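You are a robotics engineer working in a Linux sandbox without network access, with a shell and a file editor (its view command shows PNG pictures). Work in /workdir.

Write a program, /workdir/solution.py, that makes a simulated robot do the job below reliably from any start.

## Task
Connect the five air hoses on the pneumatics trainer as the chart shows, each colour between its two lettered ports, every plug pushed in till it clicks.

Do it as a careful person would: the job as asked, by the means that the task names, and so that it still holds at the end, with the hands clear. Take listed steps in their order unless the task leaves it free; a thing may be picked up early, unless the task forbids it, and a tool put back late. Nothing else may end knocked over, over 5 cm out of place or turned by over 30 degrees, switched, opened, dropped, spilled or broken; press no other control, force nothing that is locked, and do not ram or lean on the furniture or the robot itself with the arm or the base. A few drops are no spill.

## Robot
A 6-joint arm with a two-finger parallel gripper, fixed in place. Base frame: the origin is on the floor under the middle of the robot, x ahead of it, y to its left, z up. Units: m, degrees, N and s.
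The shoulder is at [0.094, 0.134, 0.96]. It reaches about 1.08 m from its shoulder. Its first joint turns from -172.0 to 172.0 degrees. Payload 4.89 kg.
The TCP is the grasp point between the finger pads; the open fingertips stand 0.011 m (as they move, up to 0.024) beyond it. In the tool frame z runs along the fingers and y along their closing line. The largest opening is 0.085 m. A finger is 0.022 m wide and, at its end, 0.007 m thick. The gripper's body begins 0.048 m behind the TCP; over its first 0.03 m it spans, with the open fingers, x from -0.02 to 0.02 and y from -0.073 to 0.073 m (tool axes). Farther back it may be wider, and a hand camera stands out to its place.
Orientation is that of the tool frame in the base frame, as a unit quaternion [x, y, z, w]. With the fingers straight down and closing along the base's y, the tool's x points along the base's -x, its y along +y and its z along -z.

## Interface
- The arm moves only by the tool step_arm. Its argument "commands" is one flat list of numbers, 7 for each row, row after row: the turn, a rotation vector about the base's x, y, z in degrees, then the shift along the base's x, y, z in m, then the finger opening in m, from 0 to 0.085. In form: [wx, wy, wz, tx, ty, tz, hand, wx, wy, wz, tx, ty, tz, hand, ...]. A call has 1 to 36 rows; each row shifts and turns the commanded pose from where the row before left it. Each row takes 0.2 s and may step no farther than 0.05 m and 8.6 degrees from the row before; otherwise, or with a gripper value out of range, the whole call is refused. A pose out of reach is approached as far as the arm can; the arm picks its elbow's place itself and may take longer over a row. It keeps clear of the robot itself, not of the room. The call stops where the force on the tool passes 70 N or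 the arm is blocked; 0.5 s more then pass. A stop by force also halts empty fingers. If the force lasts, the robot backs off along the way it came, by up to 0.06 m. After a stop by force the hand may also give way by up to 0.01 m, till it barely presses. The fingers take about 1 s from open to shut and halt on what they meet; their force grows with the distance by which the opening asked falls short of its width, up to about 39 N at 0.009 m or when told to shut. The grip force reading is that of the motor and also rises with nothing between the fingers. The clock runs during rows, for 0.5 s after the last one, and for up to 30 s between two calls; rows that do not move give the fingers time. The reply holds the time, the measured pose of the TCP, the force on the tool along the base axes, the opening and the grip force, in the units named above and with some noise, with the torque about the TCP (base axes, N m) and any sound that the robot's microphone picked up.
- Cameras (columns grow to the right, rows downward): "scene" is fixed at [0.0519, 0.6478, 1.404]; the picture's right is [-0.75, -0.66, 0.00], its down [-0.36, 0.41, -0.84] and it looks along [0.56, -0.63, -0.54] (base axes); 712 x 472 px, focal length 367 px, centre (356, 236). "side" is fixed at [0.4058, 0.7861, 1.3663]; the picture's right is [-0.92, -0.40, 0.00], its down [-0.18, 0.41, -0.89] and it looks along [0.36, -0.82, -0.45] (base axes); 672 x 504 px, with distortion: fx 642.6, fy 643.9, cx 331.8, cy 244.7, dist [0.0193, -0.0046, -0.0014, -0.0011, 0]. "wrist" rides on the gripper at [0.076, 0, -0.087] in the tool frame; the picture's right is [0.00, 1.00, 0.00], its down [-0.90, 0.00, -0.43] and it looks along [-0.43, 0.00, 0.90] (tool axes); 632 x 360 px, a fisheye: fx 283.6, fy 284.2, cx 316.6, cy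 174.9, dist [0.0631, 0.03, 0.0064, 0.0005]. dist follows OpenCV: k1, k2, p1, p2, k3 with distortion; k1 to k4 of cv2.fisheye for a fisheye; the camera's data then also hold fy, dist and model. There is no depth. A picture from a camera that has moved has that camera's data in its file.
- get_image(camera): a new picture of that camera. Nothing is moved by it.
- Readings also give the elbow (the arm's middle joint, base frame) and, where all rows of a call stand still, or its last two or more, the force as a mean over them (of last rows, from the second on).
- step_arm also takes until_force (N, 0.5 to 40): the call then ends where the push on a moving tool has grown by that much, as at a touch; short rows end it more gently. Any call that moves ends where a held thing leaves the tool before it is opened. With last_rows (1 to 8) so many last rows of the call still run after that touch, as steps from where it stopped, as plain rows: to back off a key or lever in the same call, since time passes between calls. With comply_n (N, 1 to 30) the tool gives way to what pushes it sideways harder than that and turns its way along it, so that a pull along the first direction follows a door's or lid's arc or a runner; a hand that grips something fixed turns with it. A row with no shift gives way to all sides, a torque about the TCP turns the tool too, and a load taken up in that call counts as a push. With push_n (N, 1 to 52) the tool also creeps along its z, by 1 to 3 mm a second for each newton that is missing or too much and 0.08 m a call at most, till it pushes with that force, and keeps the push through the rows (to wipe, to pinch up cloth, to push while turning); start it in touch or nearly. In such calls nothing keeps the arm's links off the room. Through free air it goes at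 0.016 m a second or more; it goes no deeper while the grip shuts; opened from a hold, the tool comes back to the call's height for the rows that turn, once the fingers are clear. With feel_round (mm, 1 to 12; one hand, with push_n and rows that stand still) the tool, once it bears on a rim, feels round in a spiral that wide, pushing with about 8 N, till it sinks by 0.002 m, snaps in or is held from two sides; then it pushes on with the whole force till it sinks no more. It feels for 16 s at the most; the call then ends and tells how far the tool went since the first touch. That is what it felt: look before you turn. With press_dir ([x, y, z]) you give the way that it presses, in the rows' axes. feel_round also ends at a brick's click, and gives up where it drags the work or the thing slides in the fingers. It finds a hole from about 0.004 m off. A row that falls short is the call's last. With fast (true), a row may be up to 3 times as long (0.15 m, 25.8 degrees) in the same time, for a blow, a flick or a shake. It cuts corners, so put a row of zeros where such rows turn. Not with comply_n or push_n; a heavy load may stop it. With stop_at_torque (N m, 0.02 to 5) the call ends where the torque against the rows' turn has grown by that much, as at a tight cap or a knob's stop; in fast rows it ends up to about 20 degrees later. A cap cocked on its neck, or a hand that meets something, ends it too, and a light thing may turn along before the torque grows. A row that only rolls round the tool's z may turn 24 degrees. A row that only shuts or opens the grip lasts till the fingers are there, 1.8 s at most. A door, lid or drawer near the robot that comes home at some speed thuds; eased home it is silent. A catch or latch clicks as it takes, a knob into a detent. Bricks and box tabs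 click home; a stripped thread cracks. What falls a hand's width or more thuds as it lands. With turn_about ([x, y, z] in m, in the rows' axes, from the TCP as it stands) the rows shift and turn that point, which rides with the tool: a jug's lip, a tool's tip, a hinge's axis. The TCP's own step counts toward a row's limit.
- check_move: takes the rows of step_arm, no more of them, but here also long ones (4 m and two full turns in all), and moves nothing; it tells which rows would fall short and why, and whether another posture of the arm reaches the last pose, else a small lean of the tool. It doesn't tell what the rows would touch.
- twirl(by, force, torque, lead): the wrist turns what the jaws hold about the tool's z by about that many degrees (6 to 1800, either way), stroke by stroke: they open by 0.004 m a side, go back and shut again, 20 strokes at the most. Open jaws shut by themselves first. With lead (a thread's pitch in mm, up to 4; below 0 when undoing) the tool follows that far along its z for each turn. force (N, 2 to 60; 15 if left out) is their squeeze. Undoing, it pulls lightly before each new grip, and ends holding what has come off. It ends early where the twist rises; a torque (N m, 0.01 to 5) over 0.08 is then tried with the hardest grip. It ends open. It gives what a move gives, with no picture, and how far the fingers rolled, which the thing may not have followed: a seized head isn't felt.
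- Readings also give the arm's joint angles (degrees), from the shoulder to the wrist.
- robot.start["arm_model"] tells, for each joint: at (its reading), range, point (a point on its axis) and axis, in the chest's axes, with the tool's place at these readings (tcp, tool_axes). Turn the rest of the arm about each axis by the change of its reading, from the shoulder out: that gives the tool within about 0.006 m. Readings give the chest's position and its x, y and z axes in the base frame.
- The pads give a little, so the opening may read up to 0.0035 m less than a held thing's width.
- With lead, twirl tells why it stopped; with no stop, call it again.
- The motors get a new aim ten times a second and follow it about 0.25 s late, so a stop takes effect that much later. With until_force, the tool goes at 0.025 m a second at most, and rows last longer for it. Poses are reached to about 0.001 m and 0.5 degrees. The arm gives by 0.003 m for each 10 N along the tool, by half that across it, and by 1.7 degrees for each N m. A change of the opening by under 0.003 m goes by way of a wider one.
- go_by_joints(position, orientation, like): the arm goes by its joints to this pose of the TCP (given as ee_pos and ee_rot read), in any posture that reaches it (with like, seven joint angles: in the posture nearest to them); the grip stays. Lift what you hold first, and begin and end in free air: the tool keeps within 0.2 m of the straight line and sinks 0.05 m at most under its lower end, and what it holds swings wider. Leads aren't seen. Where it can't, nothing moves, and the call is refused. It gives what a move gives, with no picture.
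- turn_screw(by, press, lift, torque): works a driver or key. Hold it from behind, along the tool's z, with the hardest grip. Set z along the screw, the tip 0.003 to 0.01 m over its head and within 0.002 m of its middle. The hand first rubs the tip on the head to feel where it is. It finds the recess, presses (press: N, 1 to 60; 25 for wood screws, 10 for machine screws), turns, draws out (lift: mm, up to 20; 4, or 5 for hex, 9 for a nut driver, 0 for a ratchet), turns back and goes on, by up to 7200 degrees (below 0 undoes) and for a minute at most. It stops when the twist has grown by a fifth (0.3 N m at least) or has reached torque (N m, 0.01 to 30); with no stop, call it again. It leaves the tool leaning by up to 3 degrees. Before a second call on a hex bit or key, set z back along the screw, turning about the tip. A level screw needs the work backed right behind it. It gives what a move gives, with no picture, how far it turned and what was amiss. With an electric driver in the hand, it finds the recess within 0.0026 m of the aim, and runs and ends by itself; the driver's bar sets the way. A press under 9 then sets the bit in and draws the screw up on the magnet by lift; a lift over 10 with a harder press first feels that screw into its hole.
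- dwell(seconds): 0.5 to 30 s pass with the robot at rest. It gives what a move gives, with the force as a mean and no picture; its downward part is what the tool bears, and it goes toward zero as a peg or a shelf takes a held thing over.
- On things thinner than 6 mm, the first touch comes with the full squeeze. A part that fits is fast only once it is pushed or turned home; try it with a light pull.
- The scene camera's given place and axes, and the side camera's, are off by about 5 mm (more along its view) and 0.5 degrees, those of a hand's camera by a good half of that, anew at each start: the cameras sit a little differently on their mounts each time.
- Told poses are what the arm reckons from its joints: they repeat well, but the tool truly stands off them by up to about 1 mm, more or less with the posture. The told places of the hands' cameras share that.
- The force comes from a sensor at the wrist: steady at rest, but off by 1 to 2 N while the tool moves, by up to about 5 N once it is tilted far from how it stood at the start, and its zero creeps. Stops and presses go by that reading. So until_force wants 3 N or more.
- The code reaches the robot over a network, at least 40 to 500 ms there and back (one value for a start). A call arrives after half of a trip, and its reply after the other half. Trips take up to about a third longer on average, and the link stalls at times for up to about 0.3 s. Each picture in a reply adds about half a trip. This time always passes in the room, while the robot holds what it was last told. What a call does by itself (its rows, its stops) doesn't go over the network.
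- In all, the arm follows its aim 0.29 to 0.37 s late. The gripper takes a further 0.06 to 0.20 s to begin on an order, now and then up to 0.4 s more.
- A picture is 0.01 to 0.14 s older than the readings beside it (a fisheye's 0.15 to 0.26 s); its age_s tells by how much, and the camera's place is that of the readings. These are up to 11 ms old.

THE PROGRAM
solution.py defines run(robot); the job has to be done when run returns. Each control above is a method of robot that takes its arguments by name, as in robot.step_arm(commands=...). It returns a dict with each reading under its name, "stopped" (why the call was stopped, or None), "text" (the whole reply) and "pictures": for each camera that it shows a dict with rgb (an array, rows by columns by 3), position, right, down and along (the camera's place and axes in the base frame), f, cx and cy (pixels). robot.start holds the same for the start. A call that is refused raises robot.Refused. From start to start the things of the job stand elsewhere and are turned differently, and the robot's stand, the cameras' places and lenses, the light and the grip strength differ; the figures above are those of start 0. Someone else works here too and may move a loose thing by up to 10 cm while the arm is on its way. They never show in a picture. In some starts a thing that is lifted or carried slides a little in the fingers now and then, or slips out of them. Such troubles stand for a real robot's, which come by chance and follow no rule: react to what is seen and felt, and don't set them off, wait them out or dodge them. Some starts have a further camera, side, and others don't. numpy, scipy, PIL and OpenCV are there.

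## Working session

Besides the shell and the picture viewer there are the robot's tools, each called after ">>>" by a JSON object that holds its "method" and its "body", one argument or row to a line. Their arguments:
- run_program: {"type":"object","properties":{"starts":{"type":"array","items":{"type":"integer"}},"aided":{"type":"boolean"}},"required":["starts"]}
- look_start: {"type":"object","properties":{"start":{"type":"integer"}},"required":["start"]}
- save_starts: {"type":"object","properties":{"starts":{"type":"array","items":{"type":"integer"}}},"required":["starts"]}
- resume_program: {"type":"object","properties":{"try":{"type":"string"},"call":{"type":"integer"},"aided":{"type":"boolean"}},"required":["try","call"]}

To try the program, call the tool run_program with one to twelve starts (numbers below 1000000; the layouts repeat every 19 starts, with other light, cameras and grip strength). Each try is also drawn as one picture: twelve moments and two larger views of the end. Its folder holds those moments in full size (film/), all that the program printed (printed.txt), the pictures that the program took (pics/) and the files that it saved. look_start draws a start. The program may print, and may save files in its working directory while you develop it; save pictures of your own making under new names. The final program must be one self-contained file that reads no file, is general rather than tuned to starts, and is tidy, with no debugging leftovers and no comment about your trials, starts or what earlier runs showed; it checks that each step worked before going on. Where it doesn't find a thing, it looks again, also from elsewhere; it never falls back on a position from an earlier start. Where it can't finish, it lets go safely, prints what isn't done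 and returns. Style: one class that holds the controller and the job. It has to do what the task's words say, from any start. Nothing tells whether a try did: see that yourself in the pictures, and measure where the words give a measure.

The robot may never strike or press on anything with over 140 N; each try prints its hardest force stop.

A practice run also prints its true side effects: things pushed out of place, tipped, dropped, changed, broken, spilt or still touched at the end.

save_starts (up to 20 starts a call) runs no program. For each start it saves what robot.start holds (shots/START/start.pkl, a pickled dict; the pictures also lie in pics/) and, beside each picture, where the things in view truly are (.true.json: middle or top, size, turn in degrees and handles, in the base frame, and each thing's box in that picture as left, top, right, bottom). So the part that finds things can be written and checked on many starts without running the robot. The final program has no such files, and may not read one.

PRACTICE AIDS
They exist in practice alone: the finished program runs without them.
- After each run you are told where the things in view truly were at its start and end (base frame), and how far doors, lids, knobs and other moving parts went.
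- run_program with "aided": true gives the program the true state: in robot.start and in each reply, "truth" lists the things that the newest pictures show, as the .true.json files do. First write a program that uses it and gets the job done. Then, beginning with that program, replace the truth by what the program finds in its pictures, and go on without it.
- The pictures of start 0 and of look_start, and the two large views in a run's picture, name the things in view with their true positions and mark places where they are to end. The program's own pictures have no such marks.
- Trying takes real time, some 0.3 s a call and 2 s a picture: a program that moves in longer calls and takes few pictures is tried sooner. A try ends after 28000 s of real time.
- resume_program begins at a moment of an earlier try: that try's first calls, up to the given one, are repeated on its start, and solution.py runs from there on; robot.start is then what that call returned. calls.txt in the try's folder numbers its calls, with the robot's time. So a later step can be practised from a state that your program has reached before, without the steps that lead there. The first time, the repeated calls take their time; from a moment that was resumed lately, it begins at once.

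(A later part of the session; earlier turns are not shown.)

```bash
cd /workdir && cat dev/src/b_vision.py | head -520
```

```text
# -------------------------------------------------------------------- vision

def make_view(picture, mount):
    """A white-balanced picture with its colour masks and its camera."""
    rgb = cv2.GaussianBlur(picture["rgb"].astype(np.float32) / 255, (0, 0), 0.6)
    hsv = cv2.cvtColor(rgb, cv2.COLOR_RGB2HSV)
    grey = (hsv[..., 1] < 0.25) & (hsv[..., 2] > 0.35) & (hsv[..., 2] < 0.97)
    white = np.median(rgb[grey], axis=0) if grey.any() else np.full(3, 0.6, np.float32)
    rgb *= white.mean() / white
    hue, saturation, value = cv2.split(cv2.cvtColor(rgb, cv2.COLOR_RGB2HSV))
    hue = (hue + 60) % 360 - 60
    chroma = saturation * value
    coloured = (saturation > 0.17) & (chroma > 0.085)
    view = SimpleNamespace(picture=picture, size=np.array(rgb.shape[1::-1]), rgb=rgb,
                           mask={}, tint={})
    nearby = np.ones((7, 7), np.uint8)
    for colour, (low, high) in HUES.items():
        own = coloured & (hue >= low) & (hue < high)
        strongest = cv2.dilate(chroma * own, nearby)
        limit = np.where(saturation > 0.55, 0.35, 0.5) * strongest
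        view.mask[colour] = (own & (chroma > limit)).astype(np.float32)
        view.tint[colour] = chroma * ((strongest > 0) & (own | ~coloured))
    view.dark = np.clip((0.75 - value / white.mean()) / 0.3, 0, 1) * (sum(view.mask.values()) == 0)
    relief = cv2.morphologyEx(value, cv2.MORPH_GRADIENT, np.ones((3, 3), np.uint8))
    view.mask["other"] = ((relief > 0.1 * white.mean()) | (view.dark > 0.7)).astype(np.float32)
    view.focal = np.array([picture["f"], picture.get("fy", picture["f"])], float)
    view.centre = np.array([picture["cx"], picture["cy"]], float)
    view.lens = np.append(np.asarray(picture["dist"], float)[3::-1], 1.0)
    place_camera(view, mount)
    return view


def place_camera(view, mount):
    """Correct the told camera pose by mount: a turn and a shift in the camera's axes."""
    told = np.column_stack([view.picture[key] for key in ("right", "down", "along")])
    view.axes = told @ Rotation.from_rotvec(mount[:3]).as_matrix()
    view.origin = np.asarray(view.picture["position"], float) + told @ mount[3:]


def project(view, points):
    local = (points - view.origin) @ view.axes
    angle = np.minimum(np.arctan2(length(local[..., :2]), local[..., 2]), 1.5)
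    radius = angle * np.polyval(view.lens, angle ** 2)
    return view.centre + view.focal * unit(local[..., :2]) * radius[..., None]


def rays(view, pixels):
    flat = (np.asarray(pixels, float) - view.centre) / view.focal
    angles = np.linspace(0, 1.5, 600)
    angle = np.interp(length(flat), angles * np.polyval(view.lens, angles ** 2), angles)[..., None]
    return np.concatenate([unit(flat) * np.sin(angle), np.cos(angle)], axis=-1) @ view.axes.T


def sample(image, pixels):
    return ndimage.map_coordinates(image, [pixels[..., 1], pixels[..., 0]], order=1)


def in_sight(view, points):
    """Whether points are inside the picture and not behind the open fingers."""
    pixels = project(view, points)
    across, down = np.moveaxis((pixels - view.centre) / view.focal, -1, 0)
    across = np.abs(across)
    hidden = (down > 0.53) | ((down > 0.12) & (across > 0.3) & (across < 0.32 + 1.15 * down))
    return np.all((pixels > 4) & (pixels < view.size - 5), axis=-1) & ~hidden


def blobs(view, colour, fill=False):
    """Rays to the thick places of one colour, and their radii as angles."""
    mask = view.mask[colour] > 0
    if fill:
        mask = ndimage.binary_fill_holes(mask)
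    depth = cv2.distanceTransform(mask.astype(np.uint8), cv2.DIST_L2, 5)
    smooth = cv2.GaussianBlur(depth, (0, 0), 2.5)
    thickest = ndimage.maximum_filter(depth, 3)
    rows, columns = np.nonzero((smooth >= ndimage.maximum_filter(smooth, 7)) & (thickest > 2.5))
    return rays(view, np.column_stack([columns, rows])), thickest[rows, columns] / view.focal[0]


def spots(views, colour, smallest, largest, fill=False):
    """Points in space where two views agree on a blob of this colour and radius."""
    seen = [(view.origin,) + blobs(view, colour, fill) for view in views]
    found = []
    for (eye_a, rays_a, sizes_a), (eye_b, rays_b, sizes_b) in itertools.combinations(seen, 2):
        a, b, base = rays_a[:, None], rays_b[None], eye_b - eye_a
        cosine = dot(a, b)
        spread = np.maximum(1 - cosine ** 2, 1e-6)
        reach_a = (dot(base, a) - cosine * dot(base, b)) / spread
        reach_b = (cosine * dot(base, a) - dot(base, b)) / spread
        on_a, on_b = eye_a + reach_a * a, eye_b + reach_b * b
        radii = np.stack([reach_a[..., 0] * sizes_a[:, None], reach_b[..., 0] * sizes_b[None]])
        miss = length(on_a - on_b)
        good = (miss < 0.009) & (spread[..., 0] > 0.01)
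        good &= np.all((radii > smallest) & (radii < largest), axis=0)
        found += zip(miss[good], (on_a + on_b)[good] / 2)
    kept = []
    for _, point in sorted(found, key=lambda item: item[0]):
        if all(length(point - other) > 0.008 for other in kept):
            kept.append(point)
    return np.reshape(kept, (-1, 3))


def outline(view, centre, axis, radius, half_length, stations):
    """Points on a cylinder's outline as the view sees it, and their outward directions.

    Each point of the second half lies opposite its mate in the first.
    """
    sight = unit(centre - view.origin)
    side = unit(np.cross(axis, sight))
    along = np.cross(sight, side)
    deep = np.cross(side, axis) * (1 if np.cross(side, axis) @ along > 0 else -1)
    angles = np.radians([-55, -33, -11, 11, 33, 55])[:, None]
    end = half_length * axis + radius * (np.cos(angles) * deep + np.sin(angles) * side)
    shaft = np.asarray(stations)[:, None] * axis
    outward = np.vstack([unit(np.cos(angles) * along + np.sin(angles) * side * abs(axis @ sight)),
                         np.tile(side, (len(shaft), 1))])
    offsets = np.vstack([end, shaft + radius * side, -end, shaft - radius * side])
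    return centre + offsets, np.vstack([outward, -outward])


def find_edges(view, image, points, outward, span):
    """Where image falls off near each point: pixels, edge normals, and which are clear."""
    pixels = project(view, points)
    stride = project(view, points + outward * span) - pixels
    normals = unit(stride)
    steps = np.arange(-1, 1.001, 0.05) * (np.median(length(stride)) + 1.0)
    line = pixels[:, None] + normals[:, None] * steps[:, None]
    fall = sample(image, line - normals[:, None]) - sample(image, line + normals[:, None])
    peak, best = fall.max(axis=1), fall.argmax(axis=1)
    weight = np.clip(fall - 0.6 * peak[:, None], 0, None) * (np.abs(steps - steps[best, None]) < 2.5)
    shift = (weight @ steps) / np.maximum(weight.sum(axis=1), 1e-9)
    clear = (peak > 0.03) & (best > 0) & (best < len(steps) - 1)
    return pixels + normals * shift[:, None], normals, clear


def plug_likeness(view, colour, centres, axes):
    """How well plugs at these poses match a view; about 1 for a true one."""
    centres, axes = np.broadcast_arrays(centres, axes)
    sight = unit(centres - view.origin)
    side = unit(np.cross(axes, sight))
    beyond = np.cross(sight, side) * (PLUG_RADIUS * np.abs(dot(axes, sight)) + 0.002)

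    def share(image, stations, offsets, past_end=0.0):
        s, t = (np.array(list(itertools.product(stations, offsets))).T / 1000)[..., None]
        points = (centres[:, None] + s * axes[:, None] + t * side[:, None]
                  + past_end * np.sign(s) * beyond[:, None])
        return sample(image, project(view, points)).mean(axis=1)

    mask = view.mask[colour]
    return (0.75 * share(mask, (-11.5, -6, 0, 6, 11.5), (-5, 0, 5))
            - 0.5 * share(mask, (-12, -6, 0, 6, 12), (-9.5, 9.5))
            - 0.3 * share(mask, (-13, 13), (-4, 0, 4), past_end=1.0)
            + 0.25 * share(view.dark, (-16.5, -18.5, -20.5), (-1, 1))
            - 0.1 * share(view.dark, (16.5, 18.5, 20.5), (-1, 1))
            + 0.1 * share(mask, (-26, -29, -32), (0,)))


def plug_score(views, colour, centres, axes):
    return np.mean([plug_likeness(view, colour, centres, axes) for view in views], axis=0)


def search_plug(views, colour, centre):
    """The best matching plug pose near a point, with its score."""
    random = np.random.default_rng(0)
    axes = sphere_points(300)
    centres = np.tile(centre, (len(axes), 1))
    for spread in (1.0, 0.8, 0.6, 0.4, 0.25, 0.0):
        scores = plug_score(views, colour, centres, axes)
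        best = np.argsort(-scores)[:12]
        if spread == 0 or scores[best[0]] < 0.15:
            break
        shake = random.normal(size=(2, 240, 3)) * spread
        shake[:, :12] = 0
        centres = np.tile(centres[best], (20, 1)) + 0.003 * shake[0]
        axes = unit(np.tile(axes[best], (20, 1)) + 0.2 * shake[1])
    return centres[best[0]], axes[best[0]], scores[best[0]]


def fit_plug(views, colour, centre, axis, slack=0.01, swing=0.5):
    """Refine a plug's pose on its body's outline; slack and swing say how unsure it is."""
    sideways = np.linalg.svd(axis[None])[2][1:]
    stations = np.linspace(-0.01, 0.01, 7)

    def pose(change):
        return centre + change[:3], unit(axis + change[3:] @ sideways)

    def contour(view, change):
        return outline(view, *pose(change), PLUG_RADIUS, BODY_END, stations)

    def misfit(change, edges):
        misses = []
        for view, (pixels, normals, clear) in zip(views, edges):
            gaps = dot(project(view, contour(view, change)[0]) - pixels, normals).reshape(2, -1)
            misses.append((gaps[0] - gaps[1])[clear.reshape(2, -1).all(axis=0)])
        misses = np.concatenate(misses)
        misses = np.sign(misses) * np.sqrt(4 * np.log1p(misses ** 2 / 4))
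        return np.concatenate([misses, change[:3] / slack, change[3:] / swing])

    change = np.zeros(5)
    for span in (0.003, 0.002, 0.0015):
        edges = [find_edges(view, view.tint[colour], *contour(view, change), span) for view in views]
        change = least_squares(misfit, change, args=(edges,), x_scale=[1e-3] * 3 + [0.05] * 2,
                               max_nfev=8).x
    return pose(change)


def find_plugs(views, colour, allowed):
    """The plugs of one colour that the views show at allowed points, the surest first."""
    plugs = []
    for point in spots(views, colour, 0.0045, 0.017):
        seeing = [view for view in views if in_sight(view, point)]
        if len(seeing) < 2 or not allowed(point):
            continue
        if any(length(point - plug.centre) < 0.011 and plug.score > 0.8 for plug in plugs):
            continue
        centre, axis, score = search_plug(seeing, colour, point)
        if score > 0.62:
            centre, axis = fit_plug(seeing, colour, centre, axis)
            plugs.append(make_rod(colour, centre, axis, score))
    kept = []
    for plug in sorted(plugs, key=lambda plug: -plug.score):
        if allowed(plug.centre) and all(length(plug.centre - other.centre) > 0.012 for other in kept):
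            kept.append(plug)
    return kept[:2]


def trace_hose(views, plug):
    """Pieces of the hose behind a plug, as far as the views agree on its course."""
    images = [cv2.GaussianBlur(view.mask[plug.colour], (0, 0), 1.3) for view in views]
    directions, step = sphere_points(500), 0.007
    paths = plug.centre - np.outer((PLUG_END - step, PLUG_END), plug.axis)[None]
    scores, shown = np.zeros(1), np.ones((1, 2))
    for _ in range(11):
        straightness = unit(paths[:, -1] - paths[:, -2]) @ directions.T
        parent, choice = np.nonzero(straightness > 0.8)
        ends = paths[parent, -1] + step * directions[choice]
        seen = np.mean([sample(image, project(view, ends)) for view, image in zip(views, images)], axis=0)
        scores = scores[parent] + seen + 2 * straightness[parent, choice]
        best = np.argsort(-scores)[:60]
        paths = np.concatenate([paths[parent], ends[:, None]], axis=1)[best]
        scores, shown = scores[best], np.column_stack([shown[parent], seen])[best]
    path = paths[0]
    return [make_rod(plug.colour, path[k], unit(path[k - 1] - path[k + 1]), lead=PLUG_END + (k - 1) * step)
            for k in range(3, len(path) - 1, 2) if shown[0, k - 1:k + 2].mean() > 0.55]


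def ring_centres(pose, names):
    """The middles of the named ports' rings for a trainer pose (x, y, z, yaw)."""
    local = np.array([PORTS[name] + (PORT_HEIGHT - RING_HALF_HEIGHT,) for name in names])
    return pose[:3] + local @ turn(Z, pose[3]).T


def match_ports(points):
    """The trainer pose that puts most ports on these points, or None."""
    model = ring_centres(np.zeros(4), PORTS)
    best, best_score = None, 3.5
    for first, second in itertools.combinations(points, 2):
        span = second - first
        for a, b in itertools.permutations(model, 2):
            if length(b - a) < 0.15 or abs(length(b - a) - length(span)) > 0.008 or abs(span[2]) > 0.015:
                continue
            yaw = wrap(bearing(span) - bearing(b - a))
            pose = np.append((first + second) / 2 - turn(Z, yaw) @ (a + b) / 2, yaw)
            gaps = length(ring_centres(pose, PORTS)[:, None] - points).min(axis=1)
            score = np.clip(1 - (gaps / 0.012) ** 2, 0, None).sum()
            if score > best_score:
                best, best_score = pose, score
    return best


def ring_pixel(view, centre):
    """Where the view shows the port ring expected at centre, or None."""
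    if not in_sight(view, centre):
        return None
    reach = length(centre - view.origin)
    for span in (0.006, 0.003, 0.002):
        points, outward = outline(view, centre, Z, RING_RADIUS, RING_HALF_HEIGHT, (-0.001, 0, 0.001))
        pixels, normals, clear = find_edges(view, view.tint["blue"], points, outward, span)
        if clear.sum() < 14:
            return None
        gaps = dot(pixels - project(view, points), normals)[clear, 0]
        terms = np.column_stack([normals[clear], np.ones(clear.sum())])
        change = np.linalg.lstsq(terms, gaps, rcond=None)[0]
        pixel = project(view, centre) + change[:2]
        centre = view.origin + reach * rays(view, pixel)
    round_enough = np.std(gaps - terms @ change) < 0.6 and abs(change[2]) < 1.5
    return pixel if round_enough and in_sight(view, points).all() else None


def seated_pixel(view, colour, centre):
    """Where the view shows the upright plug expected at centre, or None."""
    if not in_sight(view, centre):
        return None
    centre, axis = fit_plug([view], colour, centre, -Z, slack=0.005, swing=0.03)
    return project(view, centre) if plug_score([view], colour, centre[None], axis[None])[0] > 0.7 else None


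def fit_trainer(views, pose, mount, calibrate, filled=()):
    """Refine the trainer's pose on its rings and seated plugs, and with calibrate the camera's mount too.

    Returns the pose, the mount and how many sightings agree with them.
    """
    names = [name for name in PORTS if name in PLAIN_RINGS or name in filled]

    def landmarks(values):
        return ring_centres(values[:4], names) + np.outer([name in filled for name in names], SEAT * Z)

    doubt = np.array([0.006] * 3 + [0.004] * 3) * (5.0 if calibrate else 1e-3)

    def misfit(values, sightings):
        for view in views:
            place_camera(view, values[4:])
        centres = landmarks(values)
        gaps = [project(view, centres[ring]) - pixel for view, ring, pixel in sightings]
        return np.concatenate(gaps + [(values[4:] - mount) / doubt])

    values, agreeing = np.concatenate([pose, mount]), 0
    for _ in range(3):
        sightings = [(view, ring, seated_pixel(view, filled[name], centre) if name in filled else ring_pixel(view, centre))
                     for view in views for ring, (name, centre) in enumerate(zip(names, landmarks(values)))]
        sightings = [sighting for sighting in sightings if sighting[2] is not None]
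        if len(sightings) < 4:
            return pose, mount, 0
        values = least_squares(misfit, values, args=(sightings,), loss="soft_l1", f_scale=0.5,
                               x_scale=[1e-3] * 3 + [0.3] + [1e-3] * 6).x
        agreeing = np.sum(length(misfit(values, sightings)[:-6].reshape(-1, 2)) < 1.5)
    return values[:4], values[4:], agreeing


def read_dots(dots):
    """The chart's circuit from (colour, point) dots in the trainer's frame, or None.

    Returns the two ports of each colour, and each port's dot.
    """
    points = np.reshape([point for _, point in dots], (-1, 3))
    on_sheet = np.zeros(len(points), bool)
    for a, b, c in itertools.combinations(points, 3):
        normal = np.cross(b - a, c - a)
        if length(normal) > 0.008 and abs(unit(normal)[0]) > 0.6:
            near = np.abs((points - a) @ unit(normal)) < 0.01
            on_sheet = near if near.sum() > on_sheet.sum() else on_sheet
    dots, named = list(itertools.compress(dots, on_sheet)), {}
    for names in (FRONT_ROW, BACK_ROW):
        rows = [[item for item in dots if abs(item[1][2] - point[2]) < 0.008] for _, point in dots]
        row = max(rows, key=len, default=[])
        if len(row) != len(names):
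            return None
        named.update(zip(names, sorted(row, key=lambda item: -item[1][1])))
        dots = [item for item in dots if item[1][2] > row[0][1][2] + 0.05]
    circuit = {colour: [name for name in named if named[name][0] == colour] for colour in HUES}
    if any(len(ports) != 2 for ports in circuit.values()):
        return None
    return circuit, {name: point for name, (_, point) in named.items()}


def plug_marks(view, colour, centre, axis):
    """Where along this line a held plug's hose ends and its body begins and ends, or None."""
    stations = np.arange(-0.045, 0.035, 0.0001)
    side = unit(np.cross(axis, centre - view.origin))
    strip = project(view, centre + stations[:, None] * axis + np.linspace(-1e-3, 1e-3, 5)[:, None, None] * side)
    mix = np.cos(np.radians(np.mean(HUES[colour]) - np.array([0, 120, 240])))
    profile = sample(view.rgb @ mix, strip).mean(axis=0)
    slope = ndimage.gaussian_filter1d(profile, 4, order=1)
    pattern = ((-PLUG_END, -1), (-BODY_END, 1), (BODY_END, -1))
    shifts = np.arange(-0.013, 0.013, 0.0002)
    strengths = [np.interp(station + shifts, stations, ndimage.maximum_filter1d(sign * slope, 21))
                 for station, sign in pattern]
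    match = np.cbrt(np.prod(np.clip(strengths, 0, None), axis=0))
    if match.max() < 0.001:
        return None
    marks = []
    for station, sign in pattern:
        rise = sign * slope * (np.abs(stations - station - shifts[match.argmax()]) < 0.003)
        weight = np.clip(rise - 0.6 * rise.max(), 0, None) * (np.abs(stations - stations[rise.argmax()]) < 0.0015)
        marks.append(stations @ weight / weight.sum())
    return np.array(marks)
```

```bash
cd /workdir && cat dev/src/c_arm.py && sed -n 1,420p dev/src/d_job.py
```

```text
# ------------------------------------------------------------ arm and obstacles

def measure_arm(start):
    """The arm's link lengths and joint ranges, from the model that the robot gives."""
    model = start["arm_model"]
    point, axis = np.array(model["point"]), np.array(model["axis"])
    to_tool = np.array(model["tcp"]) - point[5]
    return SimpleNamespace(
        base=np.array(start["chest position"]) + point[0],
        upper=length(np.cross(point[3] - point[1], axis[1])),
        fore=length(np.cross(point[4] - point[3], axis[1])),
        offset=(point[5] - point[0]) @ axis[1],
        wrist=abs(to_tool @ axis[5]), tool=to_tool @ axis[6], ranges=np.array(model["range"]))


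def arm_spheres(arm, position, axes):
    """Spheres (x, y, z, radius) round the wrist and forearm, or None out of easy reach."""
    hub = position - arm.tool * axes[:, 2] - arm.base
    swing = bearing(hub) - np.degrees(np.arcsin(min(arm.offset / length(hub[:2]), 1.0)))
    ahead, left = heading(swing), heading(swing + 90)
    link = unit(np.cross(left, axes[:, 2]))
    knuckle = hub + arm.wrist * link
    end = knuckle - arm.offset * left
    reach = length(end)
    if not 0.19 < reach < arm.upper + arm.fore - 0.008 or abs(left @ axes[:, 2]) > 0.92:
        return None
    slope = np.arctan2(end[2], end @ ahead) + np.arccos(
        (arm.upper ** 2 + reach ** 2 - arm.fore ** 2) / (2 * arm.upper * reach))
    elbow = arm.upper * (np.cos(slope) * ahead + np.sin(slope) * Z)
    roll = np.degrees(np.arctan2(np.cross(link, axes[:, 0]) @ axes[:, 2], link @ axes[:, 0]))
    if abs(roll) > arm.ranges[-1, 1] - 10:
        return None
    centres = np.vstack([np.linspace(hub + 0.09 * axes[:, 2], hub - 0.03 * axes[:, 2], 5),
                         np.linspace(hub, knuckle + 0.03 * link, 5),
                         np.linspace(knuckle, end - 0.03 * left, 6), np.linspace(end, elbow, 10)])
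    return np.column_stack([centres + arm.base, np.where(np.arange(len(centres)) < 2, 0.047, 0.06)])


def hand_spheres(opening):
    """Spheres (x, y, z, radius) that cover the hand and its camera, in the tool frame."""
    def block(xs, ys, zs, radius, spacing):
        ticks = [np.linspace(a, b, int(np.ceil(abs(b - a) / spacing)) + 1) for a, b in (xs, ys, zs)]
        return [point + (radius,) for point in itertools.product(*ticks)]

    gap = opening / 2
    finger = np.array(
        block((-0.011, 0.011), (gap, gap + 0.007), (-0.012, FINGERTIP), 0.0, 0.008)
        + block((-0.009, 0.009), (gap + 0.012,) * 2, (-0.012, 0.011), 0.003, 0.009)
        + block((-0.016, 0.016), (gap + 0.003, gap + 0.03), (-0.04, -0.02), 0.005, 0.011)
        + block((-0.018, 0.018), (0.005, max(0.056, gap + 0.03)), (-0.09, -0.045), 0.006, 0.012))
    angles = np.linspace(0, 2 * np.pi, 18, endpoint=False)
    body = [(0.036 * np.cos(a), 0.036 * np.sin(a), z, 0.007)
            for a in angles for z in np.linspace(-0.15, -0.095, 5)]
    connector = block((-0.054, -0.04), (-0.014, 0.014), (-0.12, -0.085), 0.006, 0.014)
    camera = block((0.083, 0.083), (-0.005, 0.005), (-0.1, -0.1), 0.023, 0.01)
    stalk = np.linspace((0.04, 0, -0.127, 0.011), (0.07, 0, -0.108, 0.011), 4)
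    return np.vstack([finger, finger * [1, -1, 1, 1], body, connector, camera, stalk])


def make_box(origin, axes, xs, ys, zs):
    limits = np.array([xs, ys, zs], float)
    return origin + axes @ limits.mean(axis=1), axes, np.ptp(limits, axis=1) / 2


def plug_box(plug):
    return make_box(plug.centre, np.column_stack([plug.axis, *np.linalg.svd(plug.axis[None])[2][1:]]),
                    (-0.019, 0.017), (-PLUG_RADIUS, PLUG_RADIUS), (-PLUG_RADIUS, PLUG_RADIUS))


def box_distance(box, points):
    centre, axes, half = box
    beyond = np.abs((points - centre) @ axes) - half
    return length(np.maximum(beyond, 0)) + np.minimum(beyond.max(axis=-1), 0)


def blend(start, end, fractions):
    """Tool poses between two, with the roll never passing through the wrist's far side."""
    def split(position, axes):
        hinge = np.cross(-Z, axes[:, 2])
        tilt = unit(hinge) * np.arctan2(length(hinge), -axes[2, 2])
        neutral = bearing(position) - 10
        return np.append(tilt, neutral + wrap(bearing(-Rotation.from_rotvec(-tilt).apply(axes[:, 0])) - neutral))

    first, last = split(*start), split(*end)
    poses = []
    for fraction in fractions:
        mixed = first + fraction * (last - first)
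        poses.append((start[0] + fraction * (end[0] - start[0]),
                      Rotation.from_rotvec(mixed[:3]).as_matrix() @ hand_axes(mixed[3], 0)))
    return poses


def pose_steps(poses):
    """Turn (degrees) and shift from each pose to the next, as step_arm takes them."""
    return np.array([np.concatenate([Rotation.from_matrix(b[1] @ a[1].T).as_rotvec(degrees=True),
                                     b[0] - a[0]]) for a, b in zip(poses, poses[1:])])


def step_count(start, end, stride, degrees):
    steps = pose_steps(blend(start, end, np.linspace(0, 1, 7)))
    return int(6 * max(length(steps[:, :3]).max() / degrees, length(steps[0, 3:]) / stride)) + 1


def grip_pose(centre, axis, slant, facing=1, roll=0.0, setback=GRIP_SETBACK, bite=0.0055):
    """The tool pose that pinches a rod with the lower corners of the pads.

    The hand leans back over the rod's tail by slant and sideways by roll; the
    corners reach bite beyond its axis.  The pads sit behind its middle, so that
    they stay clear of the port when a plug is home.  The camera is on the tip's
    side, or with a facing of -1 on the tail's.
    """
    above = turn(axis, roll) @ unit(Z - 0.05 * X * abs(axis[2]) - axis * axis[2])
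    above = unit(above - axis * (above @ axis))
    cos, sin = np.cos(np.radians(slant)), np.sin(np.radians(slant))
    x, z = cos * axis + sin * above, sin * axis - cos * above
    steepness = max(abs(sin / cos), 1e-6)
    along_tip = min(bite / steepness, 2 * FINGER_HALF_WIDTH * cos)
    way = 1.0 if slant >= 0 else -1.0
    corner = centre - bite * above - axis * (setback + way * (along_tip - bite * steepness) / 2)
    return corner + way * FINGER_HALF_WIDTH * x - FINGERTIP * z, np.column_stack([x, np.cross(z, x), z]) * (facing, facing, 1)


def raised(pose, height):
    return pose[0] + height * Z, pose[1]


# ----------------------------------------------------------------------- job

HANG = 0.31          # how far the free plug of a lifted hose hangs under a level held one
SPAN = 0.29          # how far apart the plugs of a parked hose lie
TETHER = 0.205       # how far apart the plugs are when a hose is drawn out but not pulled
CRUISE = 0.24        # height over the table at which the fingers clear connected hoses
HOVER = 0.012        # height over the ports at which a plug's tip waits
SKIM = 0.002         # height over a port at which a plug's tip comes in
PUSH = 18            # N
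TEST_PULL = 2.5      # N
STIFFNESS = 3200     # N/m with which the arm pushes down
# Ways to come to a port: from which side, from how far, how far past it, and the search's width in mm.
APPROACHES = ((0, 0.055, 0.0, 4), (50, 0.04, 0.03, 5), (180, 0.025, 0.04, 6), (-50, 0.04, 0.03, 7))
CELL = 0.002
OUT_OF_REACH = -1.0
ATTEMPTS = 20
ORDER = ("green", "blue", "orange", "yellow", "red")


class HoseJob:
    """Controls the arm and connects the hoses.  A step that fails raises RuntimeError."""

    def __init__(self, robot):
        self.robot = robot
        self.arm = measure_arm(robot.start)
        self.clicks = 0
        self.in_doubt = False
        self.note(robot.start)
        self.opening = WIDE_OPEN
        self.hands = {}
        self.mount = np.zeros(6)
        self.trainer = None
        self.table = None
        self.chart = []
        self.circuit = {}
        self.filled = {}
        self.whereabouts = {}
        self.attempts = dict.fromkeys(HUES, 0)
        self.clearings = dict.fromkeys(HUES, 0)
        self.rests = {colour: [] for colour in HUES}
        self.unmapped = {-1, 1}
        self.missed = []
        self.sighted = []
        self.views = []
        self.held = None

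    # ---- moving

    def note(self, reply):
        self.reply = reply
        self.clicks += any(sound in str(reply.get("heard")) for sound in ("snap", "click"))
        self.in_doubt |= "pop" in str(reply.get("heard"))
        self.pose = np.array(reply["ee_pos"], float), Rotation.from_quat(reply["ee_rot"]).as_matrix()

    def send(self, steps, **options):
        """Run the steps; returns why they were stopped, if they were."""
        rows = np.column_stack([steps, np.full(len(steps), self.opening)])
        for first in range(0, len(rows), 36):
            self.note(self.robot.step_arm(commands=rows[first:first + 36].ravel().tolist(), **options))
            if self.held and self.reply["width"] < 0.5 * self.held.width:
                self.held = None
                raise RuntimeError("it slipped out of the fingers")
            if self.reply["stopped"]:
                break
        return self.reply["stopped"]

    def move(self, *poses, stride=0.04, rest=2):
        """Go straight through the poses, easing in and out."""
        stops = [self.pose, *poses]
        counts = [step_count(a, b, stride, 7.5) for a, b in zip(stops, stops[1:])]
        bounds = np.concatenate([[0], np.cumsum(counts)])
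        progress = np.cumsum(np.convolve(np.ones(bounds[-1]), np.ones(5 if self.held else 1)))
        track = [self.pose]
        for done in progress * bounds[-1] / progress[-1]:
            leg = min(np.searchsorted(bounds, done) - 1, len(counts) - 1)
            track += blend(stops[leg], stops[leg + 1], [(done - bounds[leg]) / counts[leg]])
        guard = {"until_force": 6} if self.held and self.held.may_snag else {}
        stopped = self.send(np.vstack([pose_steps(track), np.zeros((rest, 6))]), **guard)
        if stopped or length(self.pose[0] - poses[-1][0]) > 0.01:
            raise RuntimeError(f"the arm did not get there: {stopped}")

    def creep(self, shift, force, stride=0.001):
        """Shift the tool until it meets this force; tells whether it did."""
        count = int(length(shift) / stride) + 1
        return bool(self.send(np.tile(np.append(np.zeros(3), shift / count), (count, 1)),
                              until_force=force))

    def nudge(self, shift):
        self.send([np.append(np.zeros(3), shift), np.zeros(6)])

    def set_fingers(self, opening):
        self.opening = opening
        self.send(np.zeros((2, 6)))

    def travel(self, pose, stride=0.04):
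        """Go to a pose through free air, if need be by way of higher ones."""
        def over(stop, height):
            top = np.append(stop[0][:2], max(stop[0][2], self.table + height))
            return [(top, stop[1]), (top, self.carry_axes(top)), (top - 0.08 * X, self.carry_axes(top))]

        routes = [[pose]]
        for height in (0.12, CRUISE + 0.02, CRUISE + 0.12):
            ups, downs = over(self.pose, height), over(pose, height)
            routes += [[stop, pose] for stop in downs + ups]
            routes += [[up, down, pose] for up in ups for down in downs]
        for mind_hoses in (True, False):
            for route in routes if mind_hoses else routes[::-1]:
                if self.route_is_free([self.pose] + route, mind_hoses):
                    return self.move(*route, stride=stride)
        raise RuntimeError("no free way for the arm")

    def carry_axes(self, position):
        return hand_axes(0.7 * bearing(position - self.arm.base), 25)

    # ---- the room as the planner knows it

    def on_trainer(self, x, y, z=0.0):
        return self.trainer[:3] + turn(Z, self.trainer[3]) @ (x, y, z)

    def from_trainer(self, points):
        return (points - self.trainer[:3]) @ turn(Z, self.trainer[3])

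    def side_of(self, point):
        return 1 if self.from_trainer(point)[1] > 0 else -1

    def mouth(self, port):
        return self.on_trainer(*PORTS[port], PORT_HEIGHT)

    def obstacles(self):
        parts = [((-0.111, 0.111), (-0.211, 0.211), (-0.02, 0.0115)),   # board
                 ((-0.062, -0.028), (-0.178, 0.021), (0, 0.044)),       # main valve
                 ((-0.062, -0.028), (0.057, 0.188), (0, 0.044)),        # start valve
                 ((-0.063, -0.027), (0.06, 0.096), (0, 0.059)),         # its button, with room to spare
                 ((0.041, 0.079), (0.042, 0.19), (0, 0.044)),           # air supply
                 ((0.044, 0.076), (0.05, 0.082), (0, 0.059)),           # its gauge
                 ((0.042, 0.078), (-0.195, 0.023), (0, 0.044))]         # cylinder
        parts += [((x - 0.009, x + 0.009), (y - 0.009, y + 0.009),
                   (0, PORT_HEIGHT + (0.045 if name in self.filled else 0.0)))
                  for name, (x, y) in PORTS.items()]
        axes = turn(Z, self.trainer[3])
        return [make_box(self.trainer[:3], axes, *part) for part in parts] + self.chart

    def body_spheres(self, pose, opening):
        links = arm_spheres(self.arm, *pose)
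        if links is None:
            return None
        if opening not in self.hands:
            self.hands[opening] = hand_spheres(opening or 2 * PLUG_RADIUS)
        hand = self.hands[opening]
        return np.vstack([np.column_stack([pose[0] + hand[:, :3] @ pose[1].T, hand[:, 3]]), links])

    def clearance(self, pose, opening, extra=()):
        """The room between the robot and all hard things; below zero where it cannot be."""
        spheres = self.body_spheres(pose, opening)
        if spheres is None:
            return OUT_OF_REACH
        points = spheres[:, :3]
        height = points[:, 2] - self.table
        gaps = [height + 0.001, np.maximum(self.on_map(self.bulk, points), height - 0.055)]
        gaps += [box_distance(box, points) for box in [*self.obstacles(), *extra]]
        return np.min(np.min(gaps, axis=0) - spheres[:, 3])

    def hose_space(self):
        """Boxes round the room that connected hoses may take up."""
        sides = [PORTS[port][1] for port in self.filled]
        return [make_box(self.trainer[:3], turn(Z, self.trainer[3]), (-0.13, 0.13),
                         (min(sides) - 0.07, max(sides) + 0.07), (0, CRUISE - 0.05))] if sides else []

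    def route_is_free(self, route, mind_hoses=False):
        """Whether the way stays within reach and comes no closer to anything than its ends are."""
        extra = self.hose_space() if mind_hoses else []
        poses = (pose for start, end in zip(route, route[1:])
                 for pose in blend(start, end, np.linspace(0, 1, step_count(start, end, 0.02, 8) + 1)))
        gaps = itertools.dropwhile(lambda gap: gap == OUT_OF_REACH,
                                   (self.clearance(pose, self.opening, extra) for pose in poses))
        least = min(0.011, next(gaps, OUT_OF_REACH), self.clearance(route[-1], self.opening, extra))
        return least > OUT_OF_REACH and all(gap > least - 0.001 for gap in gaps)

    def start_map(self):
        """A grid over the table round the trainer that tells where each colour lies."""
        self.corner = self.trainer[:2] - (0.26, 0.9)
        self.cells = self.corner + CELL * np.moveaxis(np.indices((340, 900)), 0, -1)
        self.litter = {name: np.full(self.cells.shape[:2], name == "other") for name in [*HUES, "other"]}
        self.bulk = np.ones(self.cells.shape[:2])

    def update_map(self, views):
        floor = np.dstack([self.cells, np.full(self.cells.shape[:2], self.table)])
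        seen = np.array([in_sight(view, floor) & (length(floor - view.origin) < 0.5) for view in views])
        fresh = seen.sum(axis=0) >= 2
        unseen = ~seen[:, fresh]
        layers = [[project(view, floor[fresh] + height * Z) for view in views]
                  for height in (0.0, 0.003, 0.006, 0.01, 0.014, 0.018, 0.024)]
        for name, grid in self.litter.items():
            hits = [[sample(view.mask[name], pixels) > 0.2 for view, pixels in zip(views, layer)]
                    for layer in layers]
            grid[fresh] = (np.array(hits) | unseen).all(axis=1).any(axis=0)
        beside = np.abs(self.from_trainer(floor)[..., 1]) > 0.26
        large = np.zeros_like(beside)
        for colour in HUES:
            patches, _ = ndimage.label(ndimage.binary_opening(self.litter[colour] & beside, iterations=3))
            large |= (patches > 0) & (np.bincount(patches.ravel())[patches] * CELL ** 2 > 0.003)
        self.bulk = self.distances(ndimage.binary_fill_holes(large)) - 0.01

    def distances(self, grid):
        return CELL * np.minimum(cv2.distanceTransform((~grid).astype(np.uint8), cv2.DIST_L2, 5), 500)

    def litter_distances(self, names):
        return self.distances(np.any([self.litter[name] for name in names], axis=0))

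    def on_map(self, grid, points):
        index = np.moveaxis((np.atleast_2d(points)[..., :2] - self.corner) / CELL, -1, 0)
        return ndimage.map_coordinates(grid, index, order=1, mode="nearest")

    # ---- looking

    def look(self):
        return make_view(self.robot.get_image(camera="wrist")["pictures"]["wrist"], self.mount)

    def look_from(self, eye, target, yaw=None):
        """A picture of target, with the camera as near to eye as is safe."""
        self.opening = WIDE_OPEN
        inward = -unit((eye - self.arm.base) * (1, 1, 0))
        yaw = 0.5 * bearing(-inward) if yaw is None else yaw
        offsets = sorted(itertools.product(np.arange(0, 0.3, 0.025), np.arange(0, 0.2, 0.03)), key=sum)
        for back, up in offsets:
            place = eye + back * inward + up * Z
            sight = target - place
            lean = np.degrees(np.arctan2(sight @ heading(yaw), -sight[2]))
            for below_middle in (15, 3):
                axes = hand_axes(yaw, np.clip(lean - below_middle, -20, 50))
                pose = place - axes @ CAMERA_IN_HAND, axes
                if self.clearance(pose, WIDE_OPEN, self.hose_space()) > 0.015:
                    self.travel(pose)
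                    return self.look()
        raise RuntimeError("no place to look from")

    def find_trainer(self):
        """Look over the table from well above until the pattern of the ports shows."""
        views = []
        self.move((np.append(self.pose[0][:2], max(self.pose[0][2], self.arm.base[2] + 0.24)), self.pose[1]))
        for x, y in ((0.55, 0.1), (0.57, -0.08), (0.66, 0.02), (0.6, 0.28), (0.6, -0.26), (0.42, 0.0)):
            self.move((self.arm.base + (x, y, 0.24), hand_axes(0, 12)))
            views.append(self.look())
            pose = match_ports(spots(views[-3:], "blue", 0.004, 0.011, fill=True))
            if pose is not None:
                pose, _, agreeing = fit_trainer(views[-3:], pose, self.mount, calibrate=True)
                if agreeing >= 9:
                    self.trainer, self.table = pose, pose[2]
                    return views[-3:]
        raise RuntimeError("the trainer was not found")

    def read_chart(self):
        """Read which ports each colour joins, and note where the chart stands."""
        axes = turn(Z, self.trainer[3])
        self.chart = [make_box(self.trainer[:3], axes, (0.1, 0.45), (-0.3, 0.3), (0, 0.29))]
        views = []
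        for x, y, z in ((-0.12, -0.06, 0.36), (-0.12, 0.08, 0.36), (-0.1, -0.04, 0.29), (-0.08, 0.1, 0.33),
                        (-0.08, -0.1, 0.38), (-0.2, 0.03, 0.3)):
            views.append(self.look_from(self.on_trainer(x, y, z), self.on_trainer(0.25, 0, 0.17), self.trainer[3]))
            dots = [(colour, point) for colour in HUES
                    for point in self.from_trainer(spots(views[-2:], colour, 0.0055, 0.012))
                    if 0.1 < point[0] < 0.42 and abs(point[1]) < 0.3 and 0.085 < point[2] < 0.25]
            reading = read_dots(dots)
            if reading:
                break
        else:
            raise RuntimeError("the chart could not be read")
        self.circuit, dots = reading
        rise = np.mean([dots[name] for name in BACK_ROW], 0) - np.mean([dots[name] for name in FRONT_ROW], 0)
        skew = bearing(dots["E"] - dots["K"] + dots["A"] - dots["D"]) - 90
        lean = np.arctan2(rise @ heading(skew), rise[2])
        middle = (dots["E"] + dots["K"]) / 2 - 0.007 * Y
        foot = self.on_trainer(*(middle - middle[2] * (Z + np.tan(lean) * heading(skew))))
        axes = axes @ turn(Z, skew)
        self.chart = [make_box(foot, axes @ turn(Y, np.degrees(lean)), (-0.006, 0.02), (-0.218, 0.218), (0, 0.325)),
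                      make_box(foot, axes, (0.1, 0.22), (-0.2, 0.2), (0, 0.17))]
        return views

    def survey(self):
        """Find the trainer and the chart, and calibrate the camera on the ports."""
        views = self.find_trainer()
        self.start_map()
        views += self.read_chart()
        for eye, yaw in (((-0.03, 0.13, 0.28), -75), ((-0.18, 0.08, 0.17), 0), ((-0.18, -0.08, 0.17), 0),
                         ((-0.04, 0.0, 0.25), 0), ((-0.03, -0.13, 0.28), 75)):
            views.append(self.look_from(self.on_trainer(*eye), self.on_trainer(-0.02, 0, PORT_HEIGHT), yaw))
        self.trainer, self.mount, agreeing = fit_trainer(views, self.trainer, self.mount, calibrate=True)
        if agreeing < 25:
            raise RuntimeError("the ports were not seen well enough")
        self.table = self.trainer[2]

    def inspect(self):
        """See afresh where the trainer stands and which plugs are in their ports."""
        views = []
        for eye in ((-0.2, -0.1, 0.24), (-0.2, 0.1, 0.24), (-0.12, 0.0, 0.3), (-0.16, 0.2, 0.32), (-0.16, -0.2, 0.32)):
            views.append(self.look_from(self.on_trainer(*eye), self.on_trainer(0.03, 0, PORT_HEIGHT), self.trainer[3]))
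            if len(views) < 3:
                continue
            points = np.vstack([spots(views, "blue", 0.004, 0.011, fill=True)]
                               + [spots(views, colour, 0.0045, 0.017) - SEAT * Z for colour in set(self.filled.values())])
            pose = match_ports(points[np.abs(points[:, 2] - self.table - PORT_HEIGHT) < 0.009])
            pose = self.trainer if pose is None else np.array([*pose[:2], self.table, pose[3]])
            pose, _, agreeing = fit_trainer(views, pose, self.mount, calibrate=False, filled=self.filled)
            self.log("inspect", pose - self.trainer, agreeing)
            if agreeing >= 11:
                break
        else:
            raise RuntimeError("the trainer was not found again")
        if length(ring_centres(pose, PORTS) - ring_centres(self.trainer, PORTS)).max() > 0.0015:
            self.trainer = np.array([*pose[:2], self.table, pose[3]])
        for port, colour in list(self.filled.items()):
            seat = self.mouth(port) + BODY_END * Z
            scores = [plug_score([view], colour, seat[None], -Z[None])[0] for view in views if in_sight(view, seat)]
            self.log("seat", port, np.round(scores, 2))
            if scores and np.median(scores) < 0.3:
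                print(f"the {colour} plug has come out of port {port}")
                del self.filled[port]
        self.in_doubt = False

    def confirm_trainer(self, views):
        """Make sure that these views show blue where the ports are thought to be."""
        rings = ring_centres(self.trainer, PORTS)
        shown = []
        for view in views:
            near = rings + RING_RADIUS * unit((view.origin - rings) * (1, 1, 0))
            blue = cv2.dilate(view.mask["blue"], np.ones((5, 5), np.uint8))
            shown += list(sample(blue, project(view, near))[in_sight(view, near) & (length(near - view.origin) < 0.35)] > 0.5)
        if len(shown) >= 4 and np.mean(shown) < 0.7: self.log("confirm", np.mean(shown), len(shown))
        if len(shown) >= 4 and np.mean(shown) < 0.35:
            self.in_doubt = True
            raise RuntimeError("the trainer is not where it was")

    def is_loose_place(self, point):
        """Whether a plug seen here can be a loose one: not on the chart, in a block or in a port."""
        x, y, z = self.from_trainer(point)
        if not (-0.3 < x < 0.3 and abs(y) < 0.9 and -0.002 < z < 0.16):
            return False
        if any(length(point - self.mouth(port) - BODY_END * Z) < 0.012 for port in self.filled):
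            return False
        return min(box_distance(box, point) for box in self.obstacles()) > 0.002

    def scan(self, target, across, height=0.23):
        """Look at a place from both sides and note the loose plugs there."""
        across = unit(across * (1, 1, 0))
        middle = np.append(target[:2], self.table + height) - 0.03 * X
        eyes = sorted((middle + 0.1 * across, middle - 0.1 * across), key=lambda eye: length(eye - self.pose[0]))
        self.take_in([self.look_from(eye, target) for eye in eyes])

    def scan_sides(self):
        """Map the table on those sides of the trainer where something may have changed."""
        for side in sorted(self.unmapped, key=lambda side: side != self.side_of(self.pose[0])):
            self.take_in([self.look_from(self.on_trainer(x, side * y, 0.3), self.on_trainer(x + 0.03, side * y))
                          for x, y in ((-0.13, 0.3), (-0.13, 0.55), (0.03, 0.55), (0.03, 0.33))])
            self.unmapped.remove(side)

    def scan_further(self, target):
        """Add a view from a third side to the last scan."""
        first, second = (view.origin for view in self.views[:2])
        middle, aside = (first + second) / 2, unit(np.cross(second - first, Z))
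        eye = middle - 0.13 * aside * np.sign(aside @ (middle - self.arm.base))
        self.take_in(self.views + [self.look_from(eye, target)])

    def take_in(self, views):
        self.views = views
        self.update_map(views)
        self.sighted = [plug for colour in HUES if self.open_ports(colour)
                        for plug in find_plugs(views, colour, self.is_loose_place)]
        for plug in self.sighted[::-1]:
            if plug.score > 0.9 or (plug.score > 0.75 and plug.colour not in self.whereabouts):
                self.whereabouts[plug.colour] = plug.centre, plug.axis

    def locate(self, colour):
        """The loose plugs of a hose: sought where they were last known, then all over."""
        places = [self.on_trainer(x, y) for x in (-0.03, -0.15) for y in (0.34, -0.34, 0.12, -0.12, 0.56, -0.56, 0.75)]
        places.sort(key=lambda place: length(place - self.pose[0]))
        for place in [None] + places:
            if place is not None:
                self.scan(place, Y, height=0.3)
            for _ in range(2):
                if colour in self.whereabouts:
                    plugs = self.examine(colour, *self.whereabouts.pop(colour))
                    if plugs:
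                        return plugs
        raise RuntimeError("its plugs were not found")

    def examine(self, colour, centre, axis):
        """The plugs of this colour near a point, measured from close by."""
        def near():
            return [plug for plug in self.sighted if plug.colour == colour and length(plug.centre - centre) < 0.11]

        self.scan(centre, np.cross(axis + 0.01 * X, Z))
        baseline = self.views[1].origin - self.views[0].origin
        if not near() or any(length(np.cross(baseline, plug.axis)) < 0.11 or plug.score < 0.95 for plug in near()):
            self.scan_further(centre)
        least = max([0.72] + [plug.score - 0.2 for plug in near()])
        return [self.settled(plug) for plug in near() if plug.score > least][:len(self.open_ports(colour))]

    def ground(self, point):
        """The height of the table or the board under a point."""
        x, y, _ = self.from_trainer(point)
        return self.table + BOARD[2] * (abs(x) < BOARD[0] and abs(y) < BOARD[1])

    def settled(self, plug):
        """The plug, put exactly level on the ground if it looks to lie so."""
        resting = self.ground(plug.centre) + PLUG_REST
        plug.level = abs(plug.centre[2] - resting) < 0.0025 and abs(plug.axis[2]) < 0.07
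        if plug.level:
            plug.centre[2], plug.axis = resting, unit(plug.axis * (1, 1, 0))
        plug.centre[2] = max(plug.centre[2], resting)
        return plug

    # ---- planning

    def open_ports(self, colour):
        return [port for port in self.circuit[colour] if port not in self.filled]

    def anchor(self, colour):
        """The port that one end of this hose is already in, if any."""
        return next((port for port in self.circuit[colour] if port in self.filled), None)
```

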